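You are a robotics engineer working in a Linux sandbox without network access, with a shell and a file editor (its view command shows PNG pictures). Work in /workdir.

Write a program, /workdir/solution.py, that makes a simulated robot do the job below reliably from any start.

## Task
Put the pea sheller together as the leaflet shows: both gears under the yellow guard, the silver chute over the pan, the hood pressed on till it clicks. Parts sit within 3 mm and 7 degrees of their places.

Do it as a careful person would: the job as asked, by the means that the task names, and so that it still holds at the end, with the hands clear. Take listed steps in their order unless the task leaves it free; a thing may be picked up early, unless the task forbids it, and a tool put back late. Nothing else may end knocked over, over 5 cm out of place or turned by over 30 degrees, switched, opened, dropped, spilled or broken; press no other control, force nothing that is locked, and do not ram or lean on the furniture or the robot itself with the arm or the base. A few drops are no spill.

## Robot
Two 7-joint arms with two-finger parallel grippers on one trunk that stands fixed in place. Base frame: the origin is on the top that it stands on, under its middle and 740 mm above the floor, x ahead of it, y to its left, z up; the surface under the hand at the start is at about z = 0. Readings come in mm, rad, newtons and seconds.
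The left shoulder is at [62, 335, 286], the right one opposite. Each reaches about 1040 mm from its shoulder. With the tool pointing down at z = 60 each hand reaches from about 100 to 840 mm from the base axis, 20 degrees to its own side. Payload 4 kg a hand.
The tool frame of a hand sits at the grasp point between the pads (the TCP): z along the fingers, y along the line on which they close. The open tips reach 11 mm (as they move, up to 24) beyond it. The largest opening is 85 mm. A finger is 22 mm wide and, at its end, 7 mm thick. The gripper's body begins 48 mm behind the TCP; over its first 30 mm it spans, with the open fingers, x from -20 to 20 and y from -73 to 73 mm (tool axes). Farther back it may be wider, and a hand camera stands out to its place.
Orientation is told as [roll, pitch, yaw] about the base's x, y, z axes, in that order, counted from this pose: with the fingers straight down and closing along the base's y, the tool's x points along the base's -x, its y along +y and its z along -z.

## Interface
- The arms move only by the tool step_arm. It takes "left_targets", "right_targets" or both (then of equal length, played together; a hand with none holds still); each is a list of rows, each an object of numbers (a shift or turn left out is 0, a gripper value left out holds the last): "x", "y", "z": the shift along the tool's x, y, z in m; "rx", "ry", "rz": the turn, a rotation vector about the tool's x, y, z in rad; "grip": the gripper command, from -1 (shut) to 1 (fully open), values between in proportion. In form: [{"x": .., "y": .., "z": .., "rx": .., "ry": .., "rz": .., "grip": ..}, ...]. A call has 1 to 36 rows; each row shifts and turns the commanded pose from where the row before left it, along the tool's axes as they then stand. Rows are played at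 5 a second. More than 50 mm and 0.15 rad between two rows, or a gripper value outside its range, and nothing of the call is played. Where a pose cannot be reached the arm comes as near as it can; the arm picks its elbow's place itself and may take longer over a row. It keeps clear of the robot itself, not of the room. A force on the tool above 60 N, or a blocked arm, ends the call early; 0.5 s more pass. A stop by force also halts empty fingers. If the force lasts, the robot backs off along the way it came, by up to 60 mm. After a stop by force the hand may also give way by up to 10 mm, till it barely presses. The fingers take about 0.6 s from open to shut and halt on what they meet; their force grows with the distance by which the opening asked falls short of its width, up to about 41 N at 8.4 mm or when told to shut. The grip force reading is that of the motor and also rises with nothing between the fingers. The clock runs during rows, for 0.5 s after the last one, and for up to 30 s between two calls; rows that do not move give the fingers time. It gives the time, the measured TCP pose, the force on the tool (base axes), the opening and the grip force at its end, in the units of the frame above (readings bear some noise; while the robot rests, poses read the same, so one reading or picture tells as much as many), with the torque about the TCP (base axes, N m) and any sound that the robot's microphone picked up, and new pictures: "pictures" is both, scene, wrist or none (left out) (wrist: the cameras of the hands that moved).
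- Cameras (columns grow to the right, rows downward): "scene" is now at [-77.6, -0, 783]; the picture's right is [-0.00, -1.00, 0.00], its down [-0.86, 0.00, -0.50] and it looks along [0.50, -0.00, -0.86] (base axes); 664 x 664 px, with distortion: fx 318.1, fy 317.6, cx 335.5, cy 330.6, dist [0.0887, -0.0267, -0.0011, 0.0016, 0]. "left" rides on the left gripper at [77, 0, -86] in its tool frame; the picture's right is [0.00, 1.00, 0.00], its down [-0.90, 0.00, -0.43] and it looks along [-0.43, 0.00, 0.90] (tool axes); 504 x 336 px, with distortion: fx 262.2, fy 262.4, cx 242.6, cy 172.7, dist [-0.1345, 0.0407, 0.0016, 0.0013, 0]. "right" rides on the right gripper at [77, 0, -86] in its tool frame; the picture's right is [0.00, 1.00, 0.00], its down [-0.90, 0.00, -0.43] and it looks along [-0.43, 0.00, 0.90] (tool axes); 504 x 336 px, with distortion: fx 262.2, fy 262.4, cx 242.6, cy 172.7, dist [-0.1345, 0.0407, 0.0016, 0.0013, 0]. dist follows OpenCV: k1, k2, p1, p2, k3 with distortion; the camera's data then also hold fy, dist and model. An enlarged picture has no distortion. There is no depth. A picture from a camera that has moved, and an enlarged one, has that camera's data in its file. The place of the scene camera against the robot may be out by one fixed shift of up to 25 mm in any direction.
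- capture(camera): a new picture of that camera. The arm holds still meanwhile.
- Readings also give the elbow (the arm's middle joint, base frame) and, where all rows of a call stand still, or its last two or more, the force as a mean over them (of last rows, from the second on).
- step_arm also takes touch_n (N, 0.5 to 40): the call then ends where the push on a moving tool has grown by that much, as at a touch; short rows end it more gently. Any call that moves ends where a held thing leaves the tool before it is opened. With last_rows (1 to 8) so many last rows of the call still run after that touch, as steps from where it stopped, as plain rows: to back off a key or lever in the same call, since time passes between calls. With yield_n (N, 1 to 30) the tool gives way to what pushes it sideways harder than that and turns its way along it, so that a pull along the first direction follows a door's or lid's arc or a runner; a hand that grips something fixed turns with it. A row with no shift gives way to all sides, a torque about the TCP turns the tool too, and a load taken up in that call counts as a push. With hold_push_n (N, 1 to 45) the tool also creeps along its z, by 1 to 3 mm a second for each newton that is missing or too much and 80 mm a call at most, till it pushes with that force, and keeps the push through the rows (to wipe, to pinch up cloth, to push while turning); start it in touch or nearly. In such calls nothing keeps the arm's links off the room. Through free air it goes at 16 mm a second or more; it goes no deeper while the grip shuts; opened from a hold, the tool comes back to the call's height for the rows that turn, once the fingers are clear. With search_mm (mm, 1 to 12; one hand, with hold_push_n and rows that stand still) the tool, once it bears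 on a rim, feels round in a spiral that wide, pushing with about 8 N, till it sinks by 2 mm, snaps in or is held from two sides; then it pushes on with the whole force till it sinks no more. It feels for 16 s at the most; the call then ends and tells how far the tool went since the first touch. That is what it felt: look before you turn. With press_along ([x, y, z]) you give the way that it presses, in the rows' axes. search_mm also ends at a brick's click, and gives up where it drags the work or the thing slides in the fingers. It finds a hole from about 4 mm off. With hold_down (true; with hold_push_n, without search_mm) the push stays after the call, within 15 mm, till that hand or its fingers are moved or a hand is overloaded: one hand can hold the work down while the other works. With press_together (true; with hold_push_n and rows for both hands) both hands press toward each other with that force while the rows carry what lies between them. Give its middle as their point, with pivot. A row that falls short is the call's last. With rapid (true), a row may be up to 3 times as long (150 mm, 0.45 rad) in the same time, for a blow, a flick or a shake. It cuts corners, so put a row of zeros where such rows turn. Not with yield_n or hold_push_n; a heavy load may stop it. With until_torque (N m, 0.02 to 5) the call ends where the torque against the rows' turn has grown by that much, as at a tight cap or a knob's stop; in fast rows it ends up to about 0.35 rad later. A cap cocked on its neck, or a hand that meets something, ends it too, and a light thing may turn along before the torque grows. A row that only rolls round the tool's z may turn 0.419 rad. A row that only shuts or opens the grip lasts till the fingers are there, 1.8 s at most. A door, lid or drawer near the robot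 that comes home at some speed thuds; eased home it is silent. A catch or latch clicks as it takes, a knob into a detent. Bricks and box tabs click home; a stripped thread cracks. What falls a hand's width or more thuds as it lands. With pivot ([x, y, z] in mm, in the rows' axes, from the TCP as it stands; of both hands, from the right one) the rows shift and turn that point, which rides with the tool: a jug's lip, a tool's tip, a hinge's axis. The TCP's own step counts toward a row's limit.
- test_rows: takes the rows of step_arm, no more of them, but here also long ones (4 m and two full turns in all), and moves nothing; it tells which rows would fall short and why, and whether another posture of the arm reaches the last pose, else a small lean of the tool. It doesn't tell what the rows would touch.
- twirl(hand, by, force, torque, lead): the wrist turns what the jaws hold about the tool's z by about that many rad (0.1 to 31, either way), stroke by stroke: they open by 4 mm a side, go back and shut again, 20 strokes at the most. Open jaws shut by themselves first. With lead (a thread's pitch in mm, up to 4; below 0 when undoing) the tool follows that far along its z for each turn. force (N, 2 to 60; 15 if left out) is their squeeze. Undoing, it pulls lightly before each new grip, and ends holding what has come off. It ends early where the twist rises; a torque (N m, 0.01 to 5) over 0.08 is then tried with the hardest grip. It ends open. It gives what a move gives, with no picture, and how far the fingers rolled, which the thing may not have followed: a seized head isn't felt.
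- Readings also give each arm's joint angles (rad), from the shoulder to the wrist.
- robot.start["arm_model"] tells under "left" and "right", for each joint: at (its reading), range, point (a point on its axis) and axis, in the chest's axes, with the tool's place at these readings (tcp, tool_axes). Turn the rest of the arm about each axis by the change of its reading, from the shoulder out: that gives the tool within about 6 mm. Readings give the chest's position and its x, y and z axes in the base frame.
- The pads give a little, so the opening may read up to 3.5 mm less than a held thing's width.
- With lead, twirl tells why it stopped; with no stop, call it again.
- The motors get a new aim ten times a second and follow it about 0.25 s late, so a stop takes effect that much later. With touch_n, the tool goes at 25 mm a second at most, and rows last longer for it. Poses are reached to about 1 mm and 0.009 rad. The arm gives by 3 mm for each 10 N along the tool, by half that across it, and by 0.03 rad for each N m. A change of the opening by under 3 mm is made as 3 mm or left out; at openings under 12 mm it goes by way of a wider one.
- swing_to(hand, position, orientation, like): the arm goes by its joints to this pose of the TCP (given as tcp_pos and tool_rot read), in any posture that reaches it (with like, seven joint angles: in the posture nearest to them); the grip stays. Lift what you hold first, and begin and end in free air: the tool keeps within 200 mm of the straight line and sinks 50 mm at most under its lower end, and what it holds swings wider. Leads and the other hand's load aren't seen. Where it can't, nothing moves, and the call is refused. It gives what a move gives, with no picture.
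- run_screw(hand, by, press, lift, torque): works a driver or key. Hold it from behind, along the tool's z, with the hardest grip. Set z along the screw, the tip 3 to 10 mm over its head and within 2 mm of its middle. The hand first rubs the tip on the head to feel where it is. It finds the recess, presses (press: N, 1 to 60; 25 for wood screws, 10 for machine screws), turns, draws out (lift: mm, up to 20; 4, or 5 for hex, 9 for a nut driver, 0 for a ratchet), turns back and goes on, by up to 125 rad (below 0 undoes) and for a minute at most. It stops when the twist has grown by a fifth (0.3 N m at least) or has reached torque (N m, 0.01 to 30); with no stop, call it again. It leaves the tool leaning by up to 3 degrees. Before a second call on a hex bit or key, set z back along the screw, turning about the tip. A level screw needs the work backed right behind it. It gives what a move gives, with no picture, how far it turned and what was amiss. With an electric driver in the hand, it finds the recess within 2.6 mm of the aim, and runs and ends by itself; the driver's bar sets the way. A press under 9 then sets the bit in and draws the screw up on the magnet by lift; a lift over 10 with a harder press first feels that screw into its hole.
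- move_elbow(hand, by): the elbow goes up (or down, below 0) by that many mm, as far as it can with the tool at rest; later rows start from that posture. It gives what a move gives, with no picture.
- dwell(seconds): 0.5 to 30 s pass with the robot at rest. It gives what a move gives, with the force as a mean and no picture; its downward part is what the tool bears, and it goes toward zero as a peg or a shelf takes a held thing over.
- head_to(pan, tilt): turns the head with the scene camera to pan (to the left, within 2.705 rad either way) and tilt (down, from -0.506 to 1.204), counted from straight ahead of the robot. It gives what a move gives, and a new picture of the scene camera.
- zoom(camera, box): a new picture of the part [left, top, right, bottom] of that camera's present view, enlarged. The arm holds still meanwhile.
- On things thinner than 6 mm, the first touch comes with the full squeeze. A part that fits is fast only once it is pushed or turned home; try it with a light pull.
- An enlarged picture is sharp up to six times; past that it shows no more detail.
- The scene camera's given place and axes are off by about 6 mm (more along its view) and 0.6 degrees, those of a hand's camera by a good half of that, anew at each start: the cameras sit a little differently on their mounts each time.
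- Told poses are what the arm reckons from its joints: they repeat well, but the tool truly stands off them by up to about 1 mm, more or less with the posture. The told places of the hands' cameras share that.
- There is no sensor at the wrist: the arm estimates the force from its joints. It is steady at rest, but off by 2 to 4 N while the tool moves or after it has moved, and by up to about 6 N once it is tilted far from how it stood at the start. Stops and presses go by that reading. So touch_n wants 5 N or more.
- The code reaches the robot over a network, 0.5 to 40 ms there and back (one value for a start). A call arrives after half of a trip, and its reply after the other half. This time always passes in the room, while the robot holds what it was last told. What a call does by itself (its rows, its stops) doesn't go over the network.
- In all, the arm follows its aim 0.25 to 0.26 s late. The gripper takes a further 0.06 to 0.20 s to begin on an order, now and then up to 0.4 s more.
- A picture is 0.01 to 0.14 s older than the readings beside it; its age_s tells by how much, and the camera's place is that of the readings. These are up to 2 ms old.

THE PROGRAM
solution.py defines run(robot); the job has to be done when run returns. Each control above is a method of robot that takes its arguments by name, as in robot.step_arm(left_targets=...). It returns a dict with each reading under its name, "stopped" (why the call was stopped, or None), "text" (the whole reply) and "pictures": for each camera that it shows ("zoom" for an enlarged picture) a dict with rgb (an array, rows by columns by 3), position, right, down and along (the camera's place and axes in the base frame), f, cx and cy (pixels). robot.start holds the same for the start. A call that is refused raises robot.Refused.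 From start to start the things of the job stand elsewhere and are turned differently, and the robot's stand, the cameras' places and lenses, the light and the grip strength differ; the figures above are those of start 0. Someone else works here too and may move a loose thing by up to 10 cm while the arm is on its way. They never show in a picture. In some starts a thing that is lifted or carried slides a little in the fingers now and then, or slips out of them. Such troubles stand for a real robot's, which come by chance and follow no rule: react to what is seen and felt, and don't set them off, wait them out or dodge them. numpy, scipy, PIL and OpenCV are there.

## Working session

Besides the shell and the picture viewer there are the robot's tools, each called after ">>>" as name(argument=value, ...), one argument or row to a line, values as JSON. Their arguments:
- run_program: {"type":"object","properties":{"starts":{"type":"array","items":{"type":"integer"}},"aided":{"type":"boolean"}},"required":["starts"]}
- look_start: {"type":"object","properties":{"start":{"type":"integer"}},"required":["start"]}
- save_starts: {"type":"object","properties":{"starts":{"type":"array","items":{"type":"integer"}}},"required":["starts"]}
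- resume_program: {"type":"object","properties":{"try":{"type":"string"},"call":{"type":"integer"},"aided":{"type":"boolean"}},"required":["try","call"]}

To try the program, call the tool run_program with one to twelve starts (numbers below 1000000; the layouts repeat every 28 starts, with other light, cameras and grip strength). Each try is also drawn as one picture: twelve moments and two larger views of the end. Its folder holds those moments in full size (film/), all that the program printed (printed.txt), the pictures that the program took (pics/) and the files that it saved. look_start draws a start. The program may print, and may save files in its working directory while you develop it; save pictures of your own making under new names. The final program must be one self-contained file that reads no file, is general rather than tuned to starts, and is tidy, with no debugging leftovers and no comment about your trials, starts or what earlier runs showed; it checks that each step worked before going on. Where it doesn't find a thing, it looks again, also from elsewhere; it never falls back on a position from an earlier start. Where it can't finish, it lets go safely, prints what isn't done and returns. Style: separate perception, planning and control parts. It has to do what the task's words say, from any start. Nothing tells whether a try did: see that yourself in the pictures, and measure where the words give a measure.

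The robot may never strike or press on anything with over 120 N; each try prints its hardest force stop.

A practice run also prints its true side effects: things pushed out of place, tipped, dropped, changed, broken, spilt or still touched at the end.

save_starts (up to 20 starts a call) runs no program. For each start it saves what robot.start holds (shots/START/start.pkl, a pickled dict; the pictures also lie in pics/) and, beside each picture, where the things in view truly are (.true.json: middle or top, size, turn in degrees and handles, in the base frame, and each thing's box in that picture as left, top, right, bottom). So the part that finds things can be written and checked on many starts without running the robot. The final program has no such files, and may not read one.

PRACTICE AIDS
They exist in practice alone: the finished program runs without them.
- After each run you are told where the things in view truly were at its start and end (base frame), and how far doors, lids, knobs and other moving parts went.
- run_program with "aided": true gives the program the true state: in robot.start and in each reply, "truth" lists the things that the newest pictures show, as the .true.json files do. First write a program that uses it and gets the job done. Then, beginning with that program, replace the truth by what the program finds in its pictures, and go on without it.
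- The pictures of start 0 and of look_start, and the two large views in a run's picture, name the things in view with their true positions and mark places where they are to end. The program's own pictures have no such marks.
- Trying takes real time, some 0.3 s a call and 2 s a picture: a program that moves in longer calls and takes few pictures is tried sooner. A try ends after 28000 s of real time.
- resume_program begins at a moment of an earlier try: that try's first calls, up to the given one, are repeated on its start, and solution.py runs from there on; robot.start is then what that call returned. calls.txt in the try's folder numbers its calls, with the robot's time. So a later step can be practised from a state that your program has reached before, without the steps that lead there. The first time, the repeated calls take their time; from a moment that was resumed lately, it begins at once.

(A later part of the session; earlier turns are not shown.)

View /workdir/view/a.png

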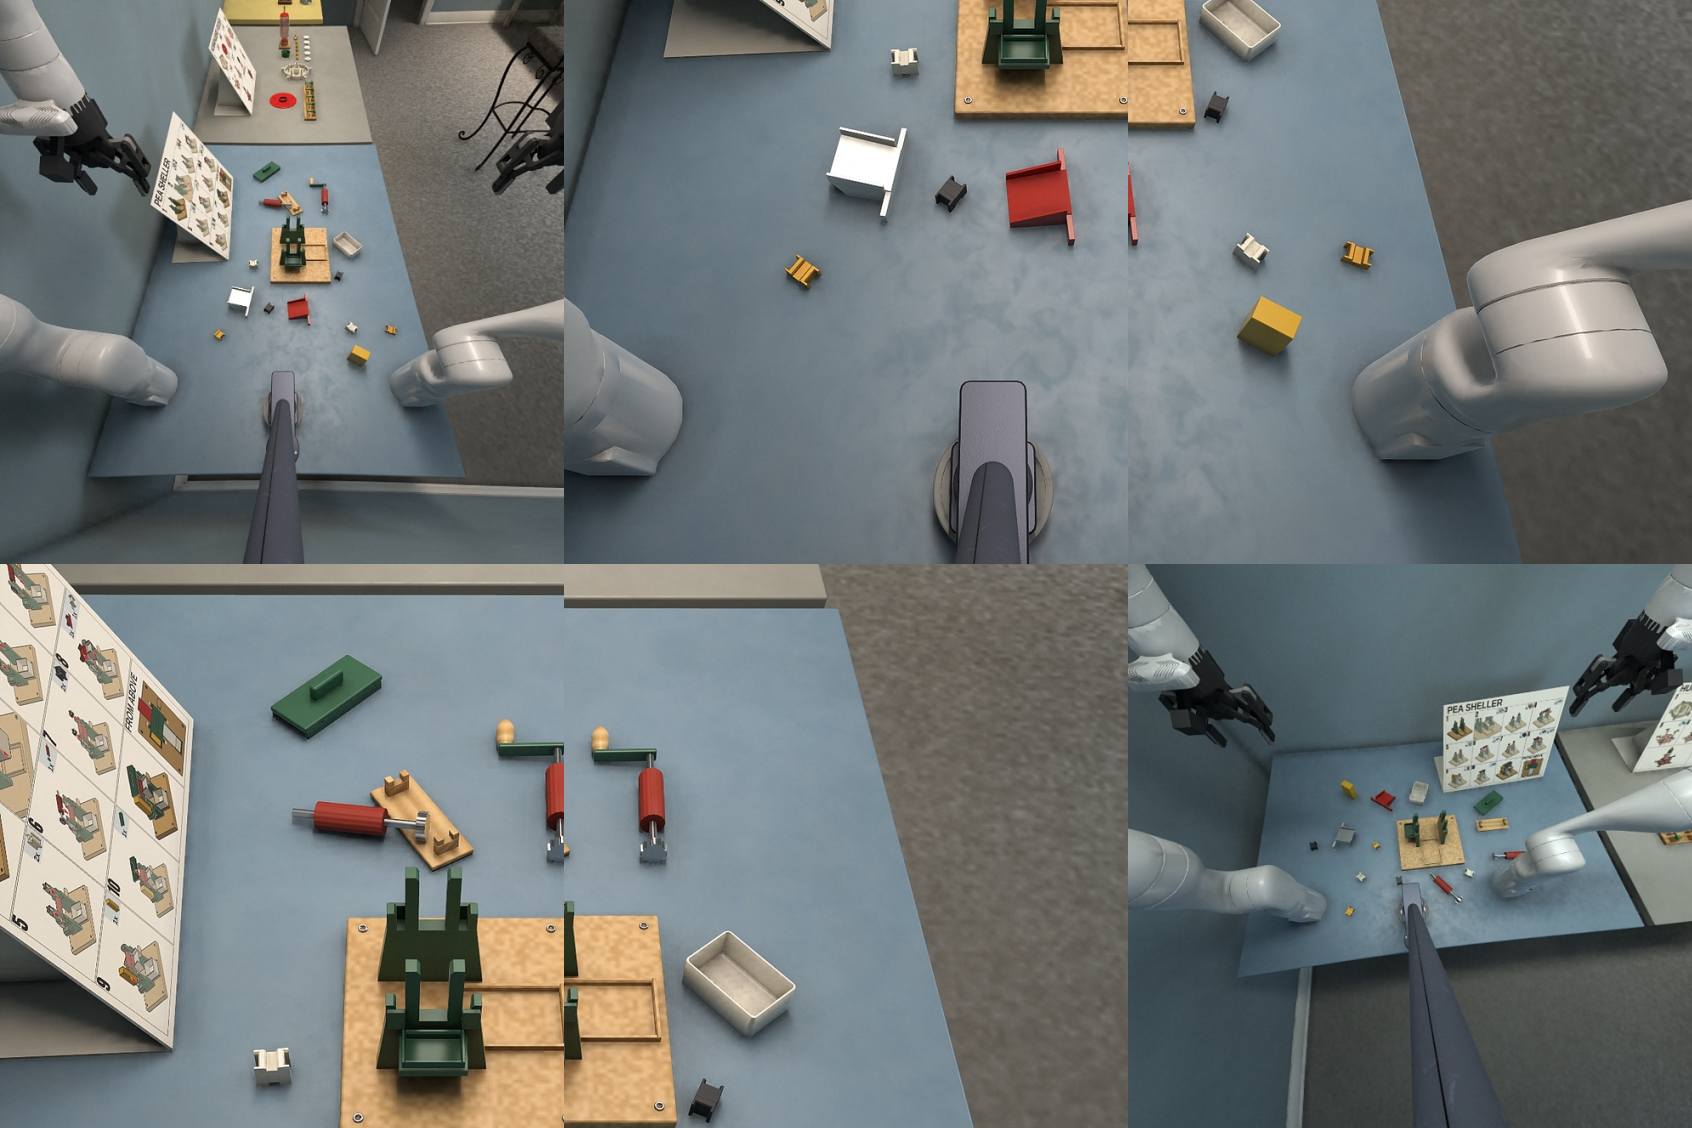

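```bash
cd /workdir && ls -R src dev | head -50 && cat src/00_head.py src/10_geometry.py
```

```text
dev:
base.py
eng.py
fit_frame.py
fit_parts.py
frameP.pkl
frameP2.pkl
frameP3.pkl
kin.py
mont.py
partsP.pkl
show.py
show2.py
tri.py

src:
00_head.py
10_geometry.py
"""Put the pea sheller together as its leaflet shows.

The file has five parts: geometry, the kit's drawings, perception, planning and control.
Lengths are in mm, angles in rad, and poses are 4 x 4 matrices.
"""
import itertools
from dataclasses import dataclass, field

import cv2
import numpy as np
from scipy.spatial import ConvexHull
from scipy.spatial.transform import Rotation


# =============================================================================================
# Geometry
# =============================================================================================

X, Y, Z = np.eye(3)


def turn(rotvec):
    """Rotation matrix of a rotation vector."""
    return cv2.Rodrigues(np.array(rotvec, float))[0]


def rotvec_of(rotation):
    return Rotation.from_matrix(rotation[:3, :3]).as_rotvec()


def pose(position=(0, 0, 0), rotation=np.eye(3)):
    result = np.eye(4)
    result[:3, :3], result[:3, 3] = rotation, position
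    return result


def planar(x, y, yaw, z=0.0):
    return pose((x, y, z), turn(Z * yaw))


def nudge(six):
    """Pose from a shift and a rotation vector."""
    return pose(six[:3], turn(six[3:6]))


def inverse(a):
    return pose(-a[:3, :3].T @ a[:3, 3], a[:3, :3].T)


def apply(a, points):
    return np.asarray(points, float) @ a[:3, :3].T + a[:3, 3]


def shifted(a, shift):
    return pose(a[:3, 3] + shift, a[:3, :3])


def yaw_of(a):
    return np.arctan2(a[1, 0], a[0, 0])


def angle_between(a, b):
    return np.arccos(np.clip((np.sum(a[:3, :3] * b[:3, :3]) - 1) / 2, -1, 1))


def gap_between(a, b):
    return np.linalg.norm(a[:3, 3] - b[:3, 3])


def unit(v):
    return v / np.maximum(np.linalg.norm(v, axis=-1, keepdims=True), 1e-9)


class Prism:
    """A convex outline drawn out from lo to hi along a coordinate axis."""

    def __init__(self, axis, outline, lo, hi, smooth=False, paint=None):
        outline = np.array(outline, float)
        n = len(outline)
        self.smooth, self.paint = smooth, paint
        self.verts = np.vstack([np.insert(outline, axis, end, axis=1) for end in sorted((lo, hi))])
        along = np.eye(3)[axis]
        sides = unit(np.cross(np.roll(self.verts[:n], -1, axis=0) - self.verts[:n], along))
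        sides *= np.sign(np.sum(sides * (self.verts[:n] - self.verts.mean(0)), axis=1))[:, None]
        self.normals = np.vstack([sides, -along, along])
        self.offsets = np.max(self.verts @ self.normals.T, axis=0)
        self.edges = [edge for i in range(n) for edge in (
            (i, (i + 1) % n, i, n), (n + i, n + (i + 1) % n, i, n + 1), (i, n + i, (i - 1) % n, i))]
        self.centre = (self.verts.min(0) + self.verts.max(0)) / 2
        self.radius = np.linalg.norm(self.verts - self.centre, axis=1).max()

    def distance(self, points):
        """Lower bound of each point's distance from the prism; below zero inside it."""
        return np.max(points @ self.normals.T - self.offsets, axis=1)

    def hides(self, points, eye, grow):
        """Which points the prism, grown by that much, hides from the eye."""
        hidden = np.zeros(len(points), bool)
        rays = points - eye
        nearest = np.clip(rays @ (self.centre - eye) / np.sum(rays * rays, axis=1), 0, 1)
        close = np.linalg.norm(eye + rays * nearest[:, None] - self.centre, axis=1) < self.radius + 2 * abs(grow)
        if close.any():
            rate = rays[close] @ self.normals.T
            rate[np.abs(rate) < 1e-9] = 1e-9
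            crossing = (self.offsets + grow - self.normals @ eye) / rate
            enter = np.where(rate < 0, crossing, 0).max(axis=1)
            leave = np.where(rate > 0, crossing, 1).min(axis=1)
            hidden[close] = enter < leave
        return hidden


def box(x, y, z, paint=None):
    return Prism(2, [(x[0], y[0]), (x[1], y[0]), (x[1], y[1]), (x[0], y[1])], *z, paint=paint)


def rod(radius, lo, hi, at=(0, 0), axis=0, paint=None):
    angles = np.arange(32) * np.pi / 16
    outline = np.c_[np.cos(angles), np.sin(angles)] * radius + at
    return Prism(axis, outline, lo, hi, smooth=True, paint=paint)


def flipped(outline, first=1, second=1):
    return np.array(outline, float) * (first, second)


class Shape:
    """A union of prisms, with sample points along its edges and over its faces."""

    def __init__(self, prisms, step=1.5):
        self.prisms = prisms
        self.verts = np.vstack([p.verts for p in prisms])
        self.lo, self.hi = self.verts.min(0), self.verts.max(0)
        self.centre = (self.lo + self.hi) / 2
        self.radius = np.linalg.norm(self.verts - self.centre, axis=1).max()
        self._sample_edges(step)
        self._sample_faces(2 * step)

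    def _sample_edges(self, step):
        rows, first = [], 0
        for prism in self.prisms:
            for a, b, left, right in prism.edges:
                count = max(1, int(round(np.linalg.norm(prism.verts[a] - prism.verts[b]) / step)))
                rows += [(first + a, first + b, (k + .5) / count, *prism.normals[left], *prism.normals[right])
                         for k in range(count)]
            first += len(prism.verts)
        rows = np.array(rows)
        a, b = self.verts[rows[:, 0].astype(int)], self.verts[rows[:, 1].astype(int)]
        points, left, right = a + (b - a) * rows[:, 2:3], rows[:, 3:6], rows[:, 6:9]
        cosine = np.sum(left * right, axis=1, keepdims=True)
        bare = [self.distance(points + .12 * one - .12 * unit(other - one * cosine)) > 0
                for one, other in ((left, right), (right, left))]
        hollow = self.distance(points + .12 * (left + right)) < 0
        covered = [self.distance(points + .12 * one + .12 * unit(other - one * cosine)) < 0
                   for one, other in ((left, right), (right, left))]
        real = (bare[0] & bare[1]) | (bare[0] & covered[0] & hollow) | (bare[1] & covered[1] & hollow)
        self.source = rows[real, :3]
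        self.points, self.tangents = points[real], unit(b - a)[real]
        self.left, self.right = left[real], right[real]
        self.inner = ~(bare[0] & bare[1])[real]
        self.sharp = cosine[real, 0] < .9

    def _sample_faces(self, step):
        points, normals, paints = [], [], []
        for prism in self.prisms:
            lo, hi = prism.verts.min(0), prism.verts.max(0)
            ticks = [np.linspace(a, b, 2 * max(1, round((b - a) / step)) + 1)[1::2] for a, b in zip(lo, hi)]
            for axis, sign in itertools.product(range(3), (-1, 1)):
                start = np.stack(np.meshgrid(*[[(lo, hi)[sign > 0][i] + sign] if i == axis else ticks[i]
                                               for i in range(3)]), axis=-1).reshape(-1, 3)
                facing = sign * prism.normals[:, axis]
                travel = np.where(facing > 1e-6, (start @ prism.normals.T - prism.offsets)
                                  / np.maximum(facing, 1e-6), -np.inf)
                hit = start - sign * np.eye(3)[axis] * travel.max(axis=1)[:, None]
                face = prism.normals[travel.argmax(axis=1)]
                keep = ((prism.distance(hit) < 1e-6) & (np.abs(face[:, axis]) > .7)
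                        & (self.distance(hit + .1 * face) > 0))
                points.append(hit[keep])
                normals.append(face[keep])
                paints += [prism.paint] * keep.sum()
        self.skin, self.skin_normals = np.vstack(points), np.vstack(normals)
        self.main_paint = np.array([paint is None for paint in paints])

    def distance(self, points):
        return np.min([prism.distance(points) for prism in self.prisms], axis=0)

    def hides(self, points, eye, grow=-.06):
        hidden = np.zeros(len(points), bool)
        for prism in self.prisms:
            hidden[~hidden] = prism.hides(points[~hidden], eye, grow)
        return hidden

    def edges_seen(self, eye):
        """Indices of the edge samples that show from the eye, and which of them bound the shape."""
        rays = unit(eye - self.points)
        left, right = np.sum(rays * self.left, axis=1), np.sum(rays * self.right, axis=1)
        border = (left * right < 0) & ~self.inner
        crease = self.sharp & np.where(self.inner, np.maximum(left, right) > 0, np.minimum(left, right) > 0)
        index = np.flatnonzero(border | crease)
        index = index[~self.hides(self.points[index], eye)]
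        return index, border[index]

    def skin_seen(self, eye):
        """Indices of the face samples in the shape's main colour that show from the eye."""
        facing = np.sum(unit(eye - self.skin) * self.skin_normals, axis=1)
        index = np.flatnonzero((facing > .3) & self.main_paint)
        return index[~self.hides(self.skin[index], eye)]


@dataclass(eq=False)
class Body:
    """A shape at a pose."""
    shape: Shape
    pose: np.ndarray

    def hides(self, points, eye, grow):
        back = inverse(self.pose)
        return self.shape.hides(apply(back, points), apply(back, eye), grow)

    @property
    def centre(self):
        return apply(self.pose, self.shape.centre)
```

```bash
cd /workdir && cat dev/base.py dev/eng.py dev/kin.py dev/show.py
```

```text
import numpy as np, cv2, pickle, time, os
from scipy.spatial.transform import Rotation as Rot
R0=np.diag([-1.,1.,-1.])
def rpy2R(r): return Rot.from_euler('xyz',r).as_matrix()@R0
def R2rpy(R): return Rot.from_matrix(R@R0.T).as_euler('xyz')
def Rz(a): return Rot.from_euler('z',a).as_matrix()
def Ry(a): return Rot.from_euler('y',a).as_matrix()
def Rx(a): return Rot.from_euler('x',a).as_matrix()
class X:
    def __init__(s,robot):
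        s.r=robot; s.last=robot.start; s.n=0; s.log=[]
    def pose(s,h): return np.array(s.last[h+'_tcp_pos'],float), rpy2R(s.last[h+'_tool_rot'])
    def rows(s,p,R,p1,R1,step=45,rstep=.14):
        n=int(max(1,np.ceil(np.linalg.norm(p1-p)/step),np.ceil(Rot.from_matrix(R.T@R1).magnitude()/rstep)))
        rv=Rot.from_matrix(R.T@R1).as_rotvec()/n; out=[]
        for i in range(n):
            d=R.T@(p1-p)/n/1000
            out.append(dict(x=d[0],y=d[1],z=d[2],rx=rv[0],ry=rv[1],rz=rv[2]))
            R=R@Rot.from_rotvec(rv).as_matrix()
        return [{k:float(v) for k,v in r.items()} for r in out]
    def move(s,h,p1,R1=None,step=45,**kw):
        p,R=s.pose(h)
        if R1 is None: R1=R
        rows=s.rows(p,R,np.array(p1,float),R1,step)
        for i in range(0,len(rows),36):
            s.last=s.r.step_arm(**{h+'_targets':rows[i:i+36]},**kw)
        p,R=s.pose(h)
        print('move',h,np.round(p1,1),'->',p,'rot err',round(Rot.from_matrix(R.T@R1).magnitude(),3),s.last['stopped'],np.round(s.last[h+'_joint angles'],2))
        return s.last
    def grip(s,h,w):
        s.last=s.r.step_arm(**{h+'_targets':[dict(grip=float(np.clip(w/42.5-1,-1,1)))]}); return s.last
    def save(s,name,res):
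        pickle.dump(res,open(name+'.pkl','wb'))
CP=np.array([77.,0,-86]); CR=np.array([[0,1,0],[-.903,0,-.4296],[-.4296,0,.903]]).T
def proj(pic,P):
    R=np.array([pic['right'],pic['down'],pic['along']]); q=(np.atleast_2d(P)-pic['position'])@R.T
    x,y=q[:,0]/q[:,2],q[:,1]/q[:,2]
    if 'dist' in pic:
        k1,k2,p1,p2,k3=pic['dist']; r2=x*x+y*y; g=1+k1*r2+k2*r2*r2
        x,y=x*g+2*p1*x*y+p2*(r2+2*x*x),y*g+p1*(r2+2*y*y)+2*p2*x*y
    return np.c_[pic['f']*x+pic['cx'],pic.get('fy',pic['f'])*y+pic['cy']]
def view_pose(T,az,el,dist,roll=0):
    # camera stands at azimuth az (deg), elevation el from the target; fingers below the picture
    az,el=np.radians([az,el]); d=-np.array([np.cos(el)*np.cos(az),np.cos(el)*np.sin(az),np.sin(el)])
    right=np.array([-np.sin(az),np.cos(az),0]); down=np.cross(d,right)
    Rc=np.c_[right,down,d]@Rz(np.radians(roll))
    R=Rc@CR.T; R=Rot.from_matrix(R).as_matrix(); C=np.array(T)-d*dist
    return C-R@CP,R
def swing(x,h,p,R,**kw):
    try:
        x.last=x.r.swing_to(hand=h,position=[float(v) for v in p],orientation=[float(v) for v in R2rpy(R)],**kw); return True
    except x.r.Refused as e:
        print('refused',np.round(p),str(e)[:150]); return False
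def campic(x,h):
    p,R=x.pose(h); pic=dict(x.r.start['pictures'][h]) if h in x.r.start['pictures'] else dict(f=262.2,cx=243,cy=172); Rc=R@CR
    pic.update(position=p+R@CP,right=Rc[:,0],down=Rc[:,1],along=Rc[:,2]); return pic
def zoom_at(x,h,T,half,tag=None):
    pic=campic(x,h); uv=proj(pic,np.array(T,float))[0]; r=half*pic['f']/np.linalg.norm(pic['position']-T); r=max(r,28)
    b=[uv[0]-1.5*r,uv[1]-r,uv[0]+1.5*r,uv[1]+r]; b=[int(np.clip(v,0,m)) for v,m in zip(b,[504,336,504,336])]
    res=x.r.zoom(camera=h,box=b); z=res['pictures']['zoom']; z['tool']=x.pose(h); z['tag']=tag; z['hand']=h; z['T']=np.array(T,float); x.log.append(z); return z
import sys; sys.path.insert(0,'/workdir/dev')
exec(open('/workdir/src/00_head.py').read()+open('/workdir/src/10_geometry.py').read())
import pickle
from show import grid
class V:
    def __init__(s,p):
        s.p=p; s.rgb=p['rgb']; s.f=p['f']; s.c=np.array([p['cx'],p['cy']]); s.hand=p.get('hand')
        R=np.c_[p['right'],p['down'],p['along']]; s.told=pose(p['position'],Rotation.from_matrix(R).as_matrix())
        s.img=cv2.GaussianBlur((255*(s.rgb/255.)**.7).astype(np.float32),(0,0),.8)
    def proj(s,q,df=0): return q[:,:2]/q[:,2:]*s.f*(1+df)+s.c
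def match(v,shape,T,reach,df=0):
    eye=inverse(T)[:3,3]; idx,border=shape.edges_seen(eye)
    uv=v.proj(apply(T,shape.points[idx]),df); t=v.proj(apply(T,shape.points[idx]+shape.tangents[idx]*.5),df)-uv
    h,w=v.img.shape[:2]; ok=(uv>3).all(1)&(uv<[w-4,h-4]).all(1)
    idx,uv,t=idx[ok],uv[ok],unit(t[ok]); n=np.c_[-t[:,1],t[:,0]]
    if not len(idx): return idx,uv,n,np.zeros(0)
    s=np.arange(-reach-2,reach+3)
    prof=0
    for k in(-2,-1,0,1,2):
        g=(uv[:,None]+n[:,None]*s[None,:,None]+t[:,None]*k).astype(np.float32)
        prof=prof+cv2.remap(v.img,g[...,0],g[...,1],cv2.INTER_LINEAR,borderMode=cv2.BORDER_REPLICATE)/5
    g=np.linalg.norm(prof[:,2:]-prof[:,:-2],axis=2)/2
    m=g[:,1:-1]; pk=(m>=g[:,:-2])&(m>g[:,2:])&(m>2.5)
    sc=np.where(pk,np.sqrt(m)*np.exp(-.5*(s[2:-2]/(reach*.6))**2),0); j=sc.argmax(1); r=np.arange(len(j))
    a,b,c=g[r,j],g[r,j+1],g[r,j+2]; off=s[2:-2][j]+.5*(a-c)/np.minimum(a-2*b+c,-1e-6)
    wgt=np.where(sc[r,j]>0,np.minimum(b/10,1),0)
    return idx,uv+n*np.where(wgt>0,off,0)[:,None],n,wgt
def overlay(v,shape,T,df=0,s=2,gamma=.65):
    im=cv2.resize((255*(v.rgb/255.)**gamma).astype(np.uint8),None,fx=s,fy=s,interpolation=cv2.INTER_CUBIC)
    idx,b=shape.edges_seen(inverse(T)[:3,3]); uv=(v.proj(apply(T,shape.points[idx]),df)+.5)*s-.5
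    for u in uv:
        if np.abs(u).max()<5000: cv2.circle(im,(int(u[0]*16),int(u[1]*16)),14,(255,0,255),-1,cv2.LINE_AA,4)
    return im
def fit(groups,params,free,sig,reaches_mm,verbose=True):
    """groups: list of (builder(params)->prisms, posefn(params), views, step)"""
    P=dict(params); P0=dict(P)
    def camT(P,v): return inverse(v.told@nudge([P.get(f'{v.hand}_c{i}',0) for i in range(6)]))@pose([P.get(f'v{v.id}_{i}',0) for i in range(3)])
    for reach in reaches_mm:
        obs=[]
        for build,pf,views,step in groups:
            sh=Shape(build(P),step); o=[]
            for v in views:
                T=camT(P,v)@pf(P); mmpx=apply(T,sh.centre)[2]/v.f
                idx,tg,n,w=match(v,sh,T,max(2,int(reach/mmpx)),P.get(f'{v.hand}_df',0)); k=w>0
                o.append((v,sh.source[idx[k]],tg[k],n[k],w[k],mmpx))
            obs.append(o)
        def res(P):
            out=[]
            for (build,pf,views,step),o in zip(groups,obs):
                Vt=np.vstack([p.verts for p in build(P)])
                for v,src,tg,n,w,mmpx in o:
                    pts=Vt[src[:,0].astype(int)]*(1-src[:,2:])+Vt[src[:,1].astype(int)]*src[:,2:]
                    out.append(np.sum((v.proj(apply(camT(P,v)@pf(P),pts),P.get(f'{v.hand}_df',0))-tg)*n,1)*mmpx)
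            return np.concatenate(out)
        W=np.concatenate([x[4] for o in obs for x in o]); r=res(P); J=[]
        S=np.array([sig.get(k,3.) for k in free])
        for k,s in zip(free,S):
            Q=dict(P); Q[k]=Q.get(k,0)+s*1e-3; J.append((res(Q)-r)/(s*1e-3))
        J=np.array(J).T; d=np.zeros(len(free)); x0=np.array([P.get(k,0)-P0.get(k,0) for k in free])
        for it in range(6):
            rr=r+J@d; w=W/(1+(rr/(reach*.35))**2)**2/.5**2
            d=np.linalg.solve(J.T@(J*w[:,None])+np.diag(1/S**2),-J.T@(w*r)-x0/S**2)
        for k,x in zip(free,d): P[k]=P.get(k,0)+x
    if verbose: print('n',len(r),'median |r|',np.median(np.abs(r+J@d)).round(3)); print({k:round(float(P[k]),4 if sig.get(k,3)<.1 else 2) for k in free if k[0]!='v' or not k[1].isdigit()})
    return P,camT
def load(run,idx):
    L=pickle.load(open(f'/workdir/runs/{run}/log.pkl','rb')); out=[]
    for i in idx: v=V(L[i]); v.id=int(run[:3])*1000+i; out.append(v)
    return out
from eng import *
class K:
    def __init__(s,start,h):
        m=start['arm_model'][h]; s.at=np.array(m['at']); s.pt=np.array(m['point'])+start['chest position']; s.ax=unit(np.array(m['axis'])); s.rng=np.array(m['range'])
        s.T=pose(np.array(m['tcp'])+start['chest position'],np.array(m['tool_axes']).T)
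    def fk(s,q):
        T=np.eye(4); P=[];A=[]
        for i in range(7):
            P.append(apply(T,s.pt[i])); A.append(T[:3,:3]@s.ax[i]); R=turn(s.ax[i]*(q[i]-s.at[i])); T=T@pose(s.pt[i]-R@s.pt[i],R)
        return T@s.T,np.array(P),np.array(A)
    def jac(s,q):
        T,P,A=s.fk(q); return T,np.vstack([np.cross(A,T[:3,3]-P).T/1000,A.T]),P
    def swivel(s,q):
        T,P,A=s.fk(q); S,E,W=P[1],P[3],P[5]; u=unit(W-S); up=unit(Z-u*u[2]); side=np.cross(up,u); e=E-S; return np.arctan2(e@side,e@up)
    def follow(s,q,T0,T1,W=np.ones(7),n=60):
        q=np.array(q,float); rv=rotvec_of(inverse(T0)@T1)
        for k in range(1,n+3):
            a=min(1,k/n); G=pose(T0[:3,3]*(1-a)+T1[:3,3]*a,T0[:3,:3]@turn(rv*a)); T,J,P=s.jac(q)
            e=np.r_[(G[:3,3]-T[:3,3])/1000,rotvec_of(G[:3,:3]@T[:3,:3].T)]; Jw=J/W
            q=q+Jw.T@np.linalg.solve(Jw@J.T+1e-6*np.eye(6),e)
        return q
if __name__=='__main__':
  import glob
  np.set_printoptions(precision=2,suppress=True,linewidth=200)
  for f in sorted(glob.glob('/workdir/runs/007*/log.pkl')):
    d=pickle.load(open(f,'rb')); ks={h:K(d['start'],h) for h in('left','right')}
    for h,q0,a,b,q1,c in d['moves']:
        k=ks[h]; qp=k.follow(q0,pose(*a),pose(*c))
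        print(h,np.array(q1),qp-q1,'sw %.2f -> %.2f pred %.2f'%(k.swivel(q0),k.swivel(q1),k.swivel(qp)),'fkerr %.1f'%gap_between(k.fk(q1)[0],pose(*c)),c[0]-b[0])
import sys,pickle,numpy as np,cv2
def grid(ims,cols,scale=1.0,gamma=0.7,out='/workdir/view/a.png',labels=None):
    h=max(i.shape[0] for i in ims); w=max(i.shape[1] for i in ims); L=[]
    for k,i in enumerate(ims):
        c=np.zeros((h,w,3),np.uint8); c[:i.shape[0],:i.shape[1]]=(255*(i/255.)**gamma).astype(np.uint8)
        if scale!=1: c=cv2.resize(c,None,fx=scale,fy=scale,interpolation=cv2.INTER_CUBIC if scale>1 else cv2.INTER_AREA)
        if labels: cv2.putText(c,str(labels[k]),(4,16),0,.5,(255,255,0),1)
        L.append(c)
    while len(L)%cols: L.append(L[0]*0)
    cv2.imwrite(out,np.vstack([np.hstack(L[i:i+cols]) for i in range(0,len(L),cols)])[...,::-1])
if __name__=='__main__':
    log=pickle.load(open(sys.argv[1],'rb')); idx=eval(sys.argv[2]); idx=list(idx)
    grid([log[i]['rgb'] for i in idx],int(sys.argv[3]),float(sys.argv[4]),labels=[f"{i} {log[i].get('tag')}" for i in idx])
```

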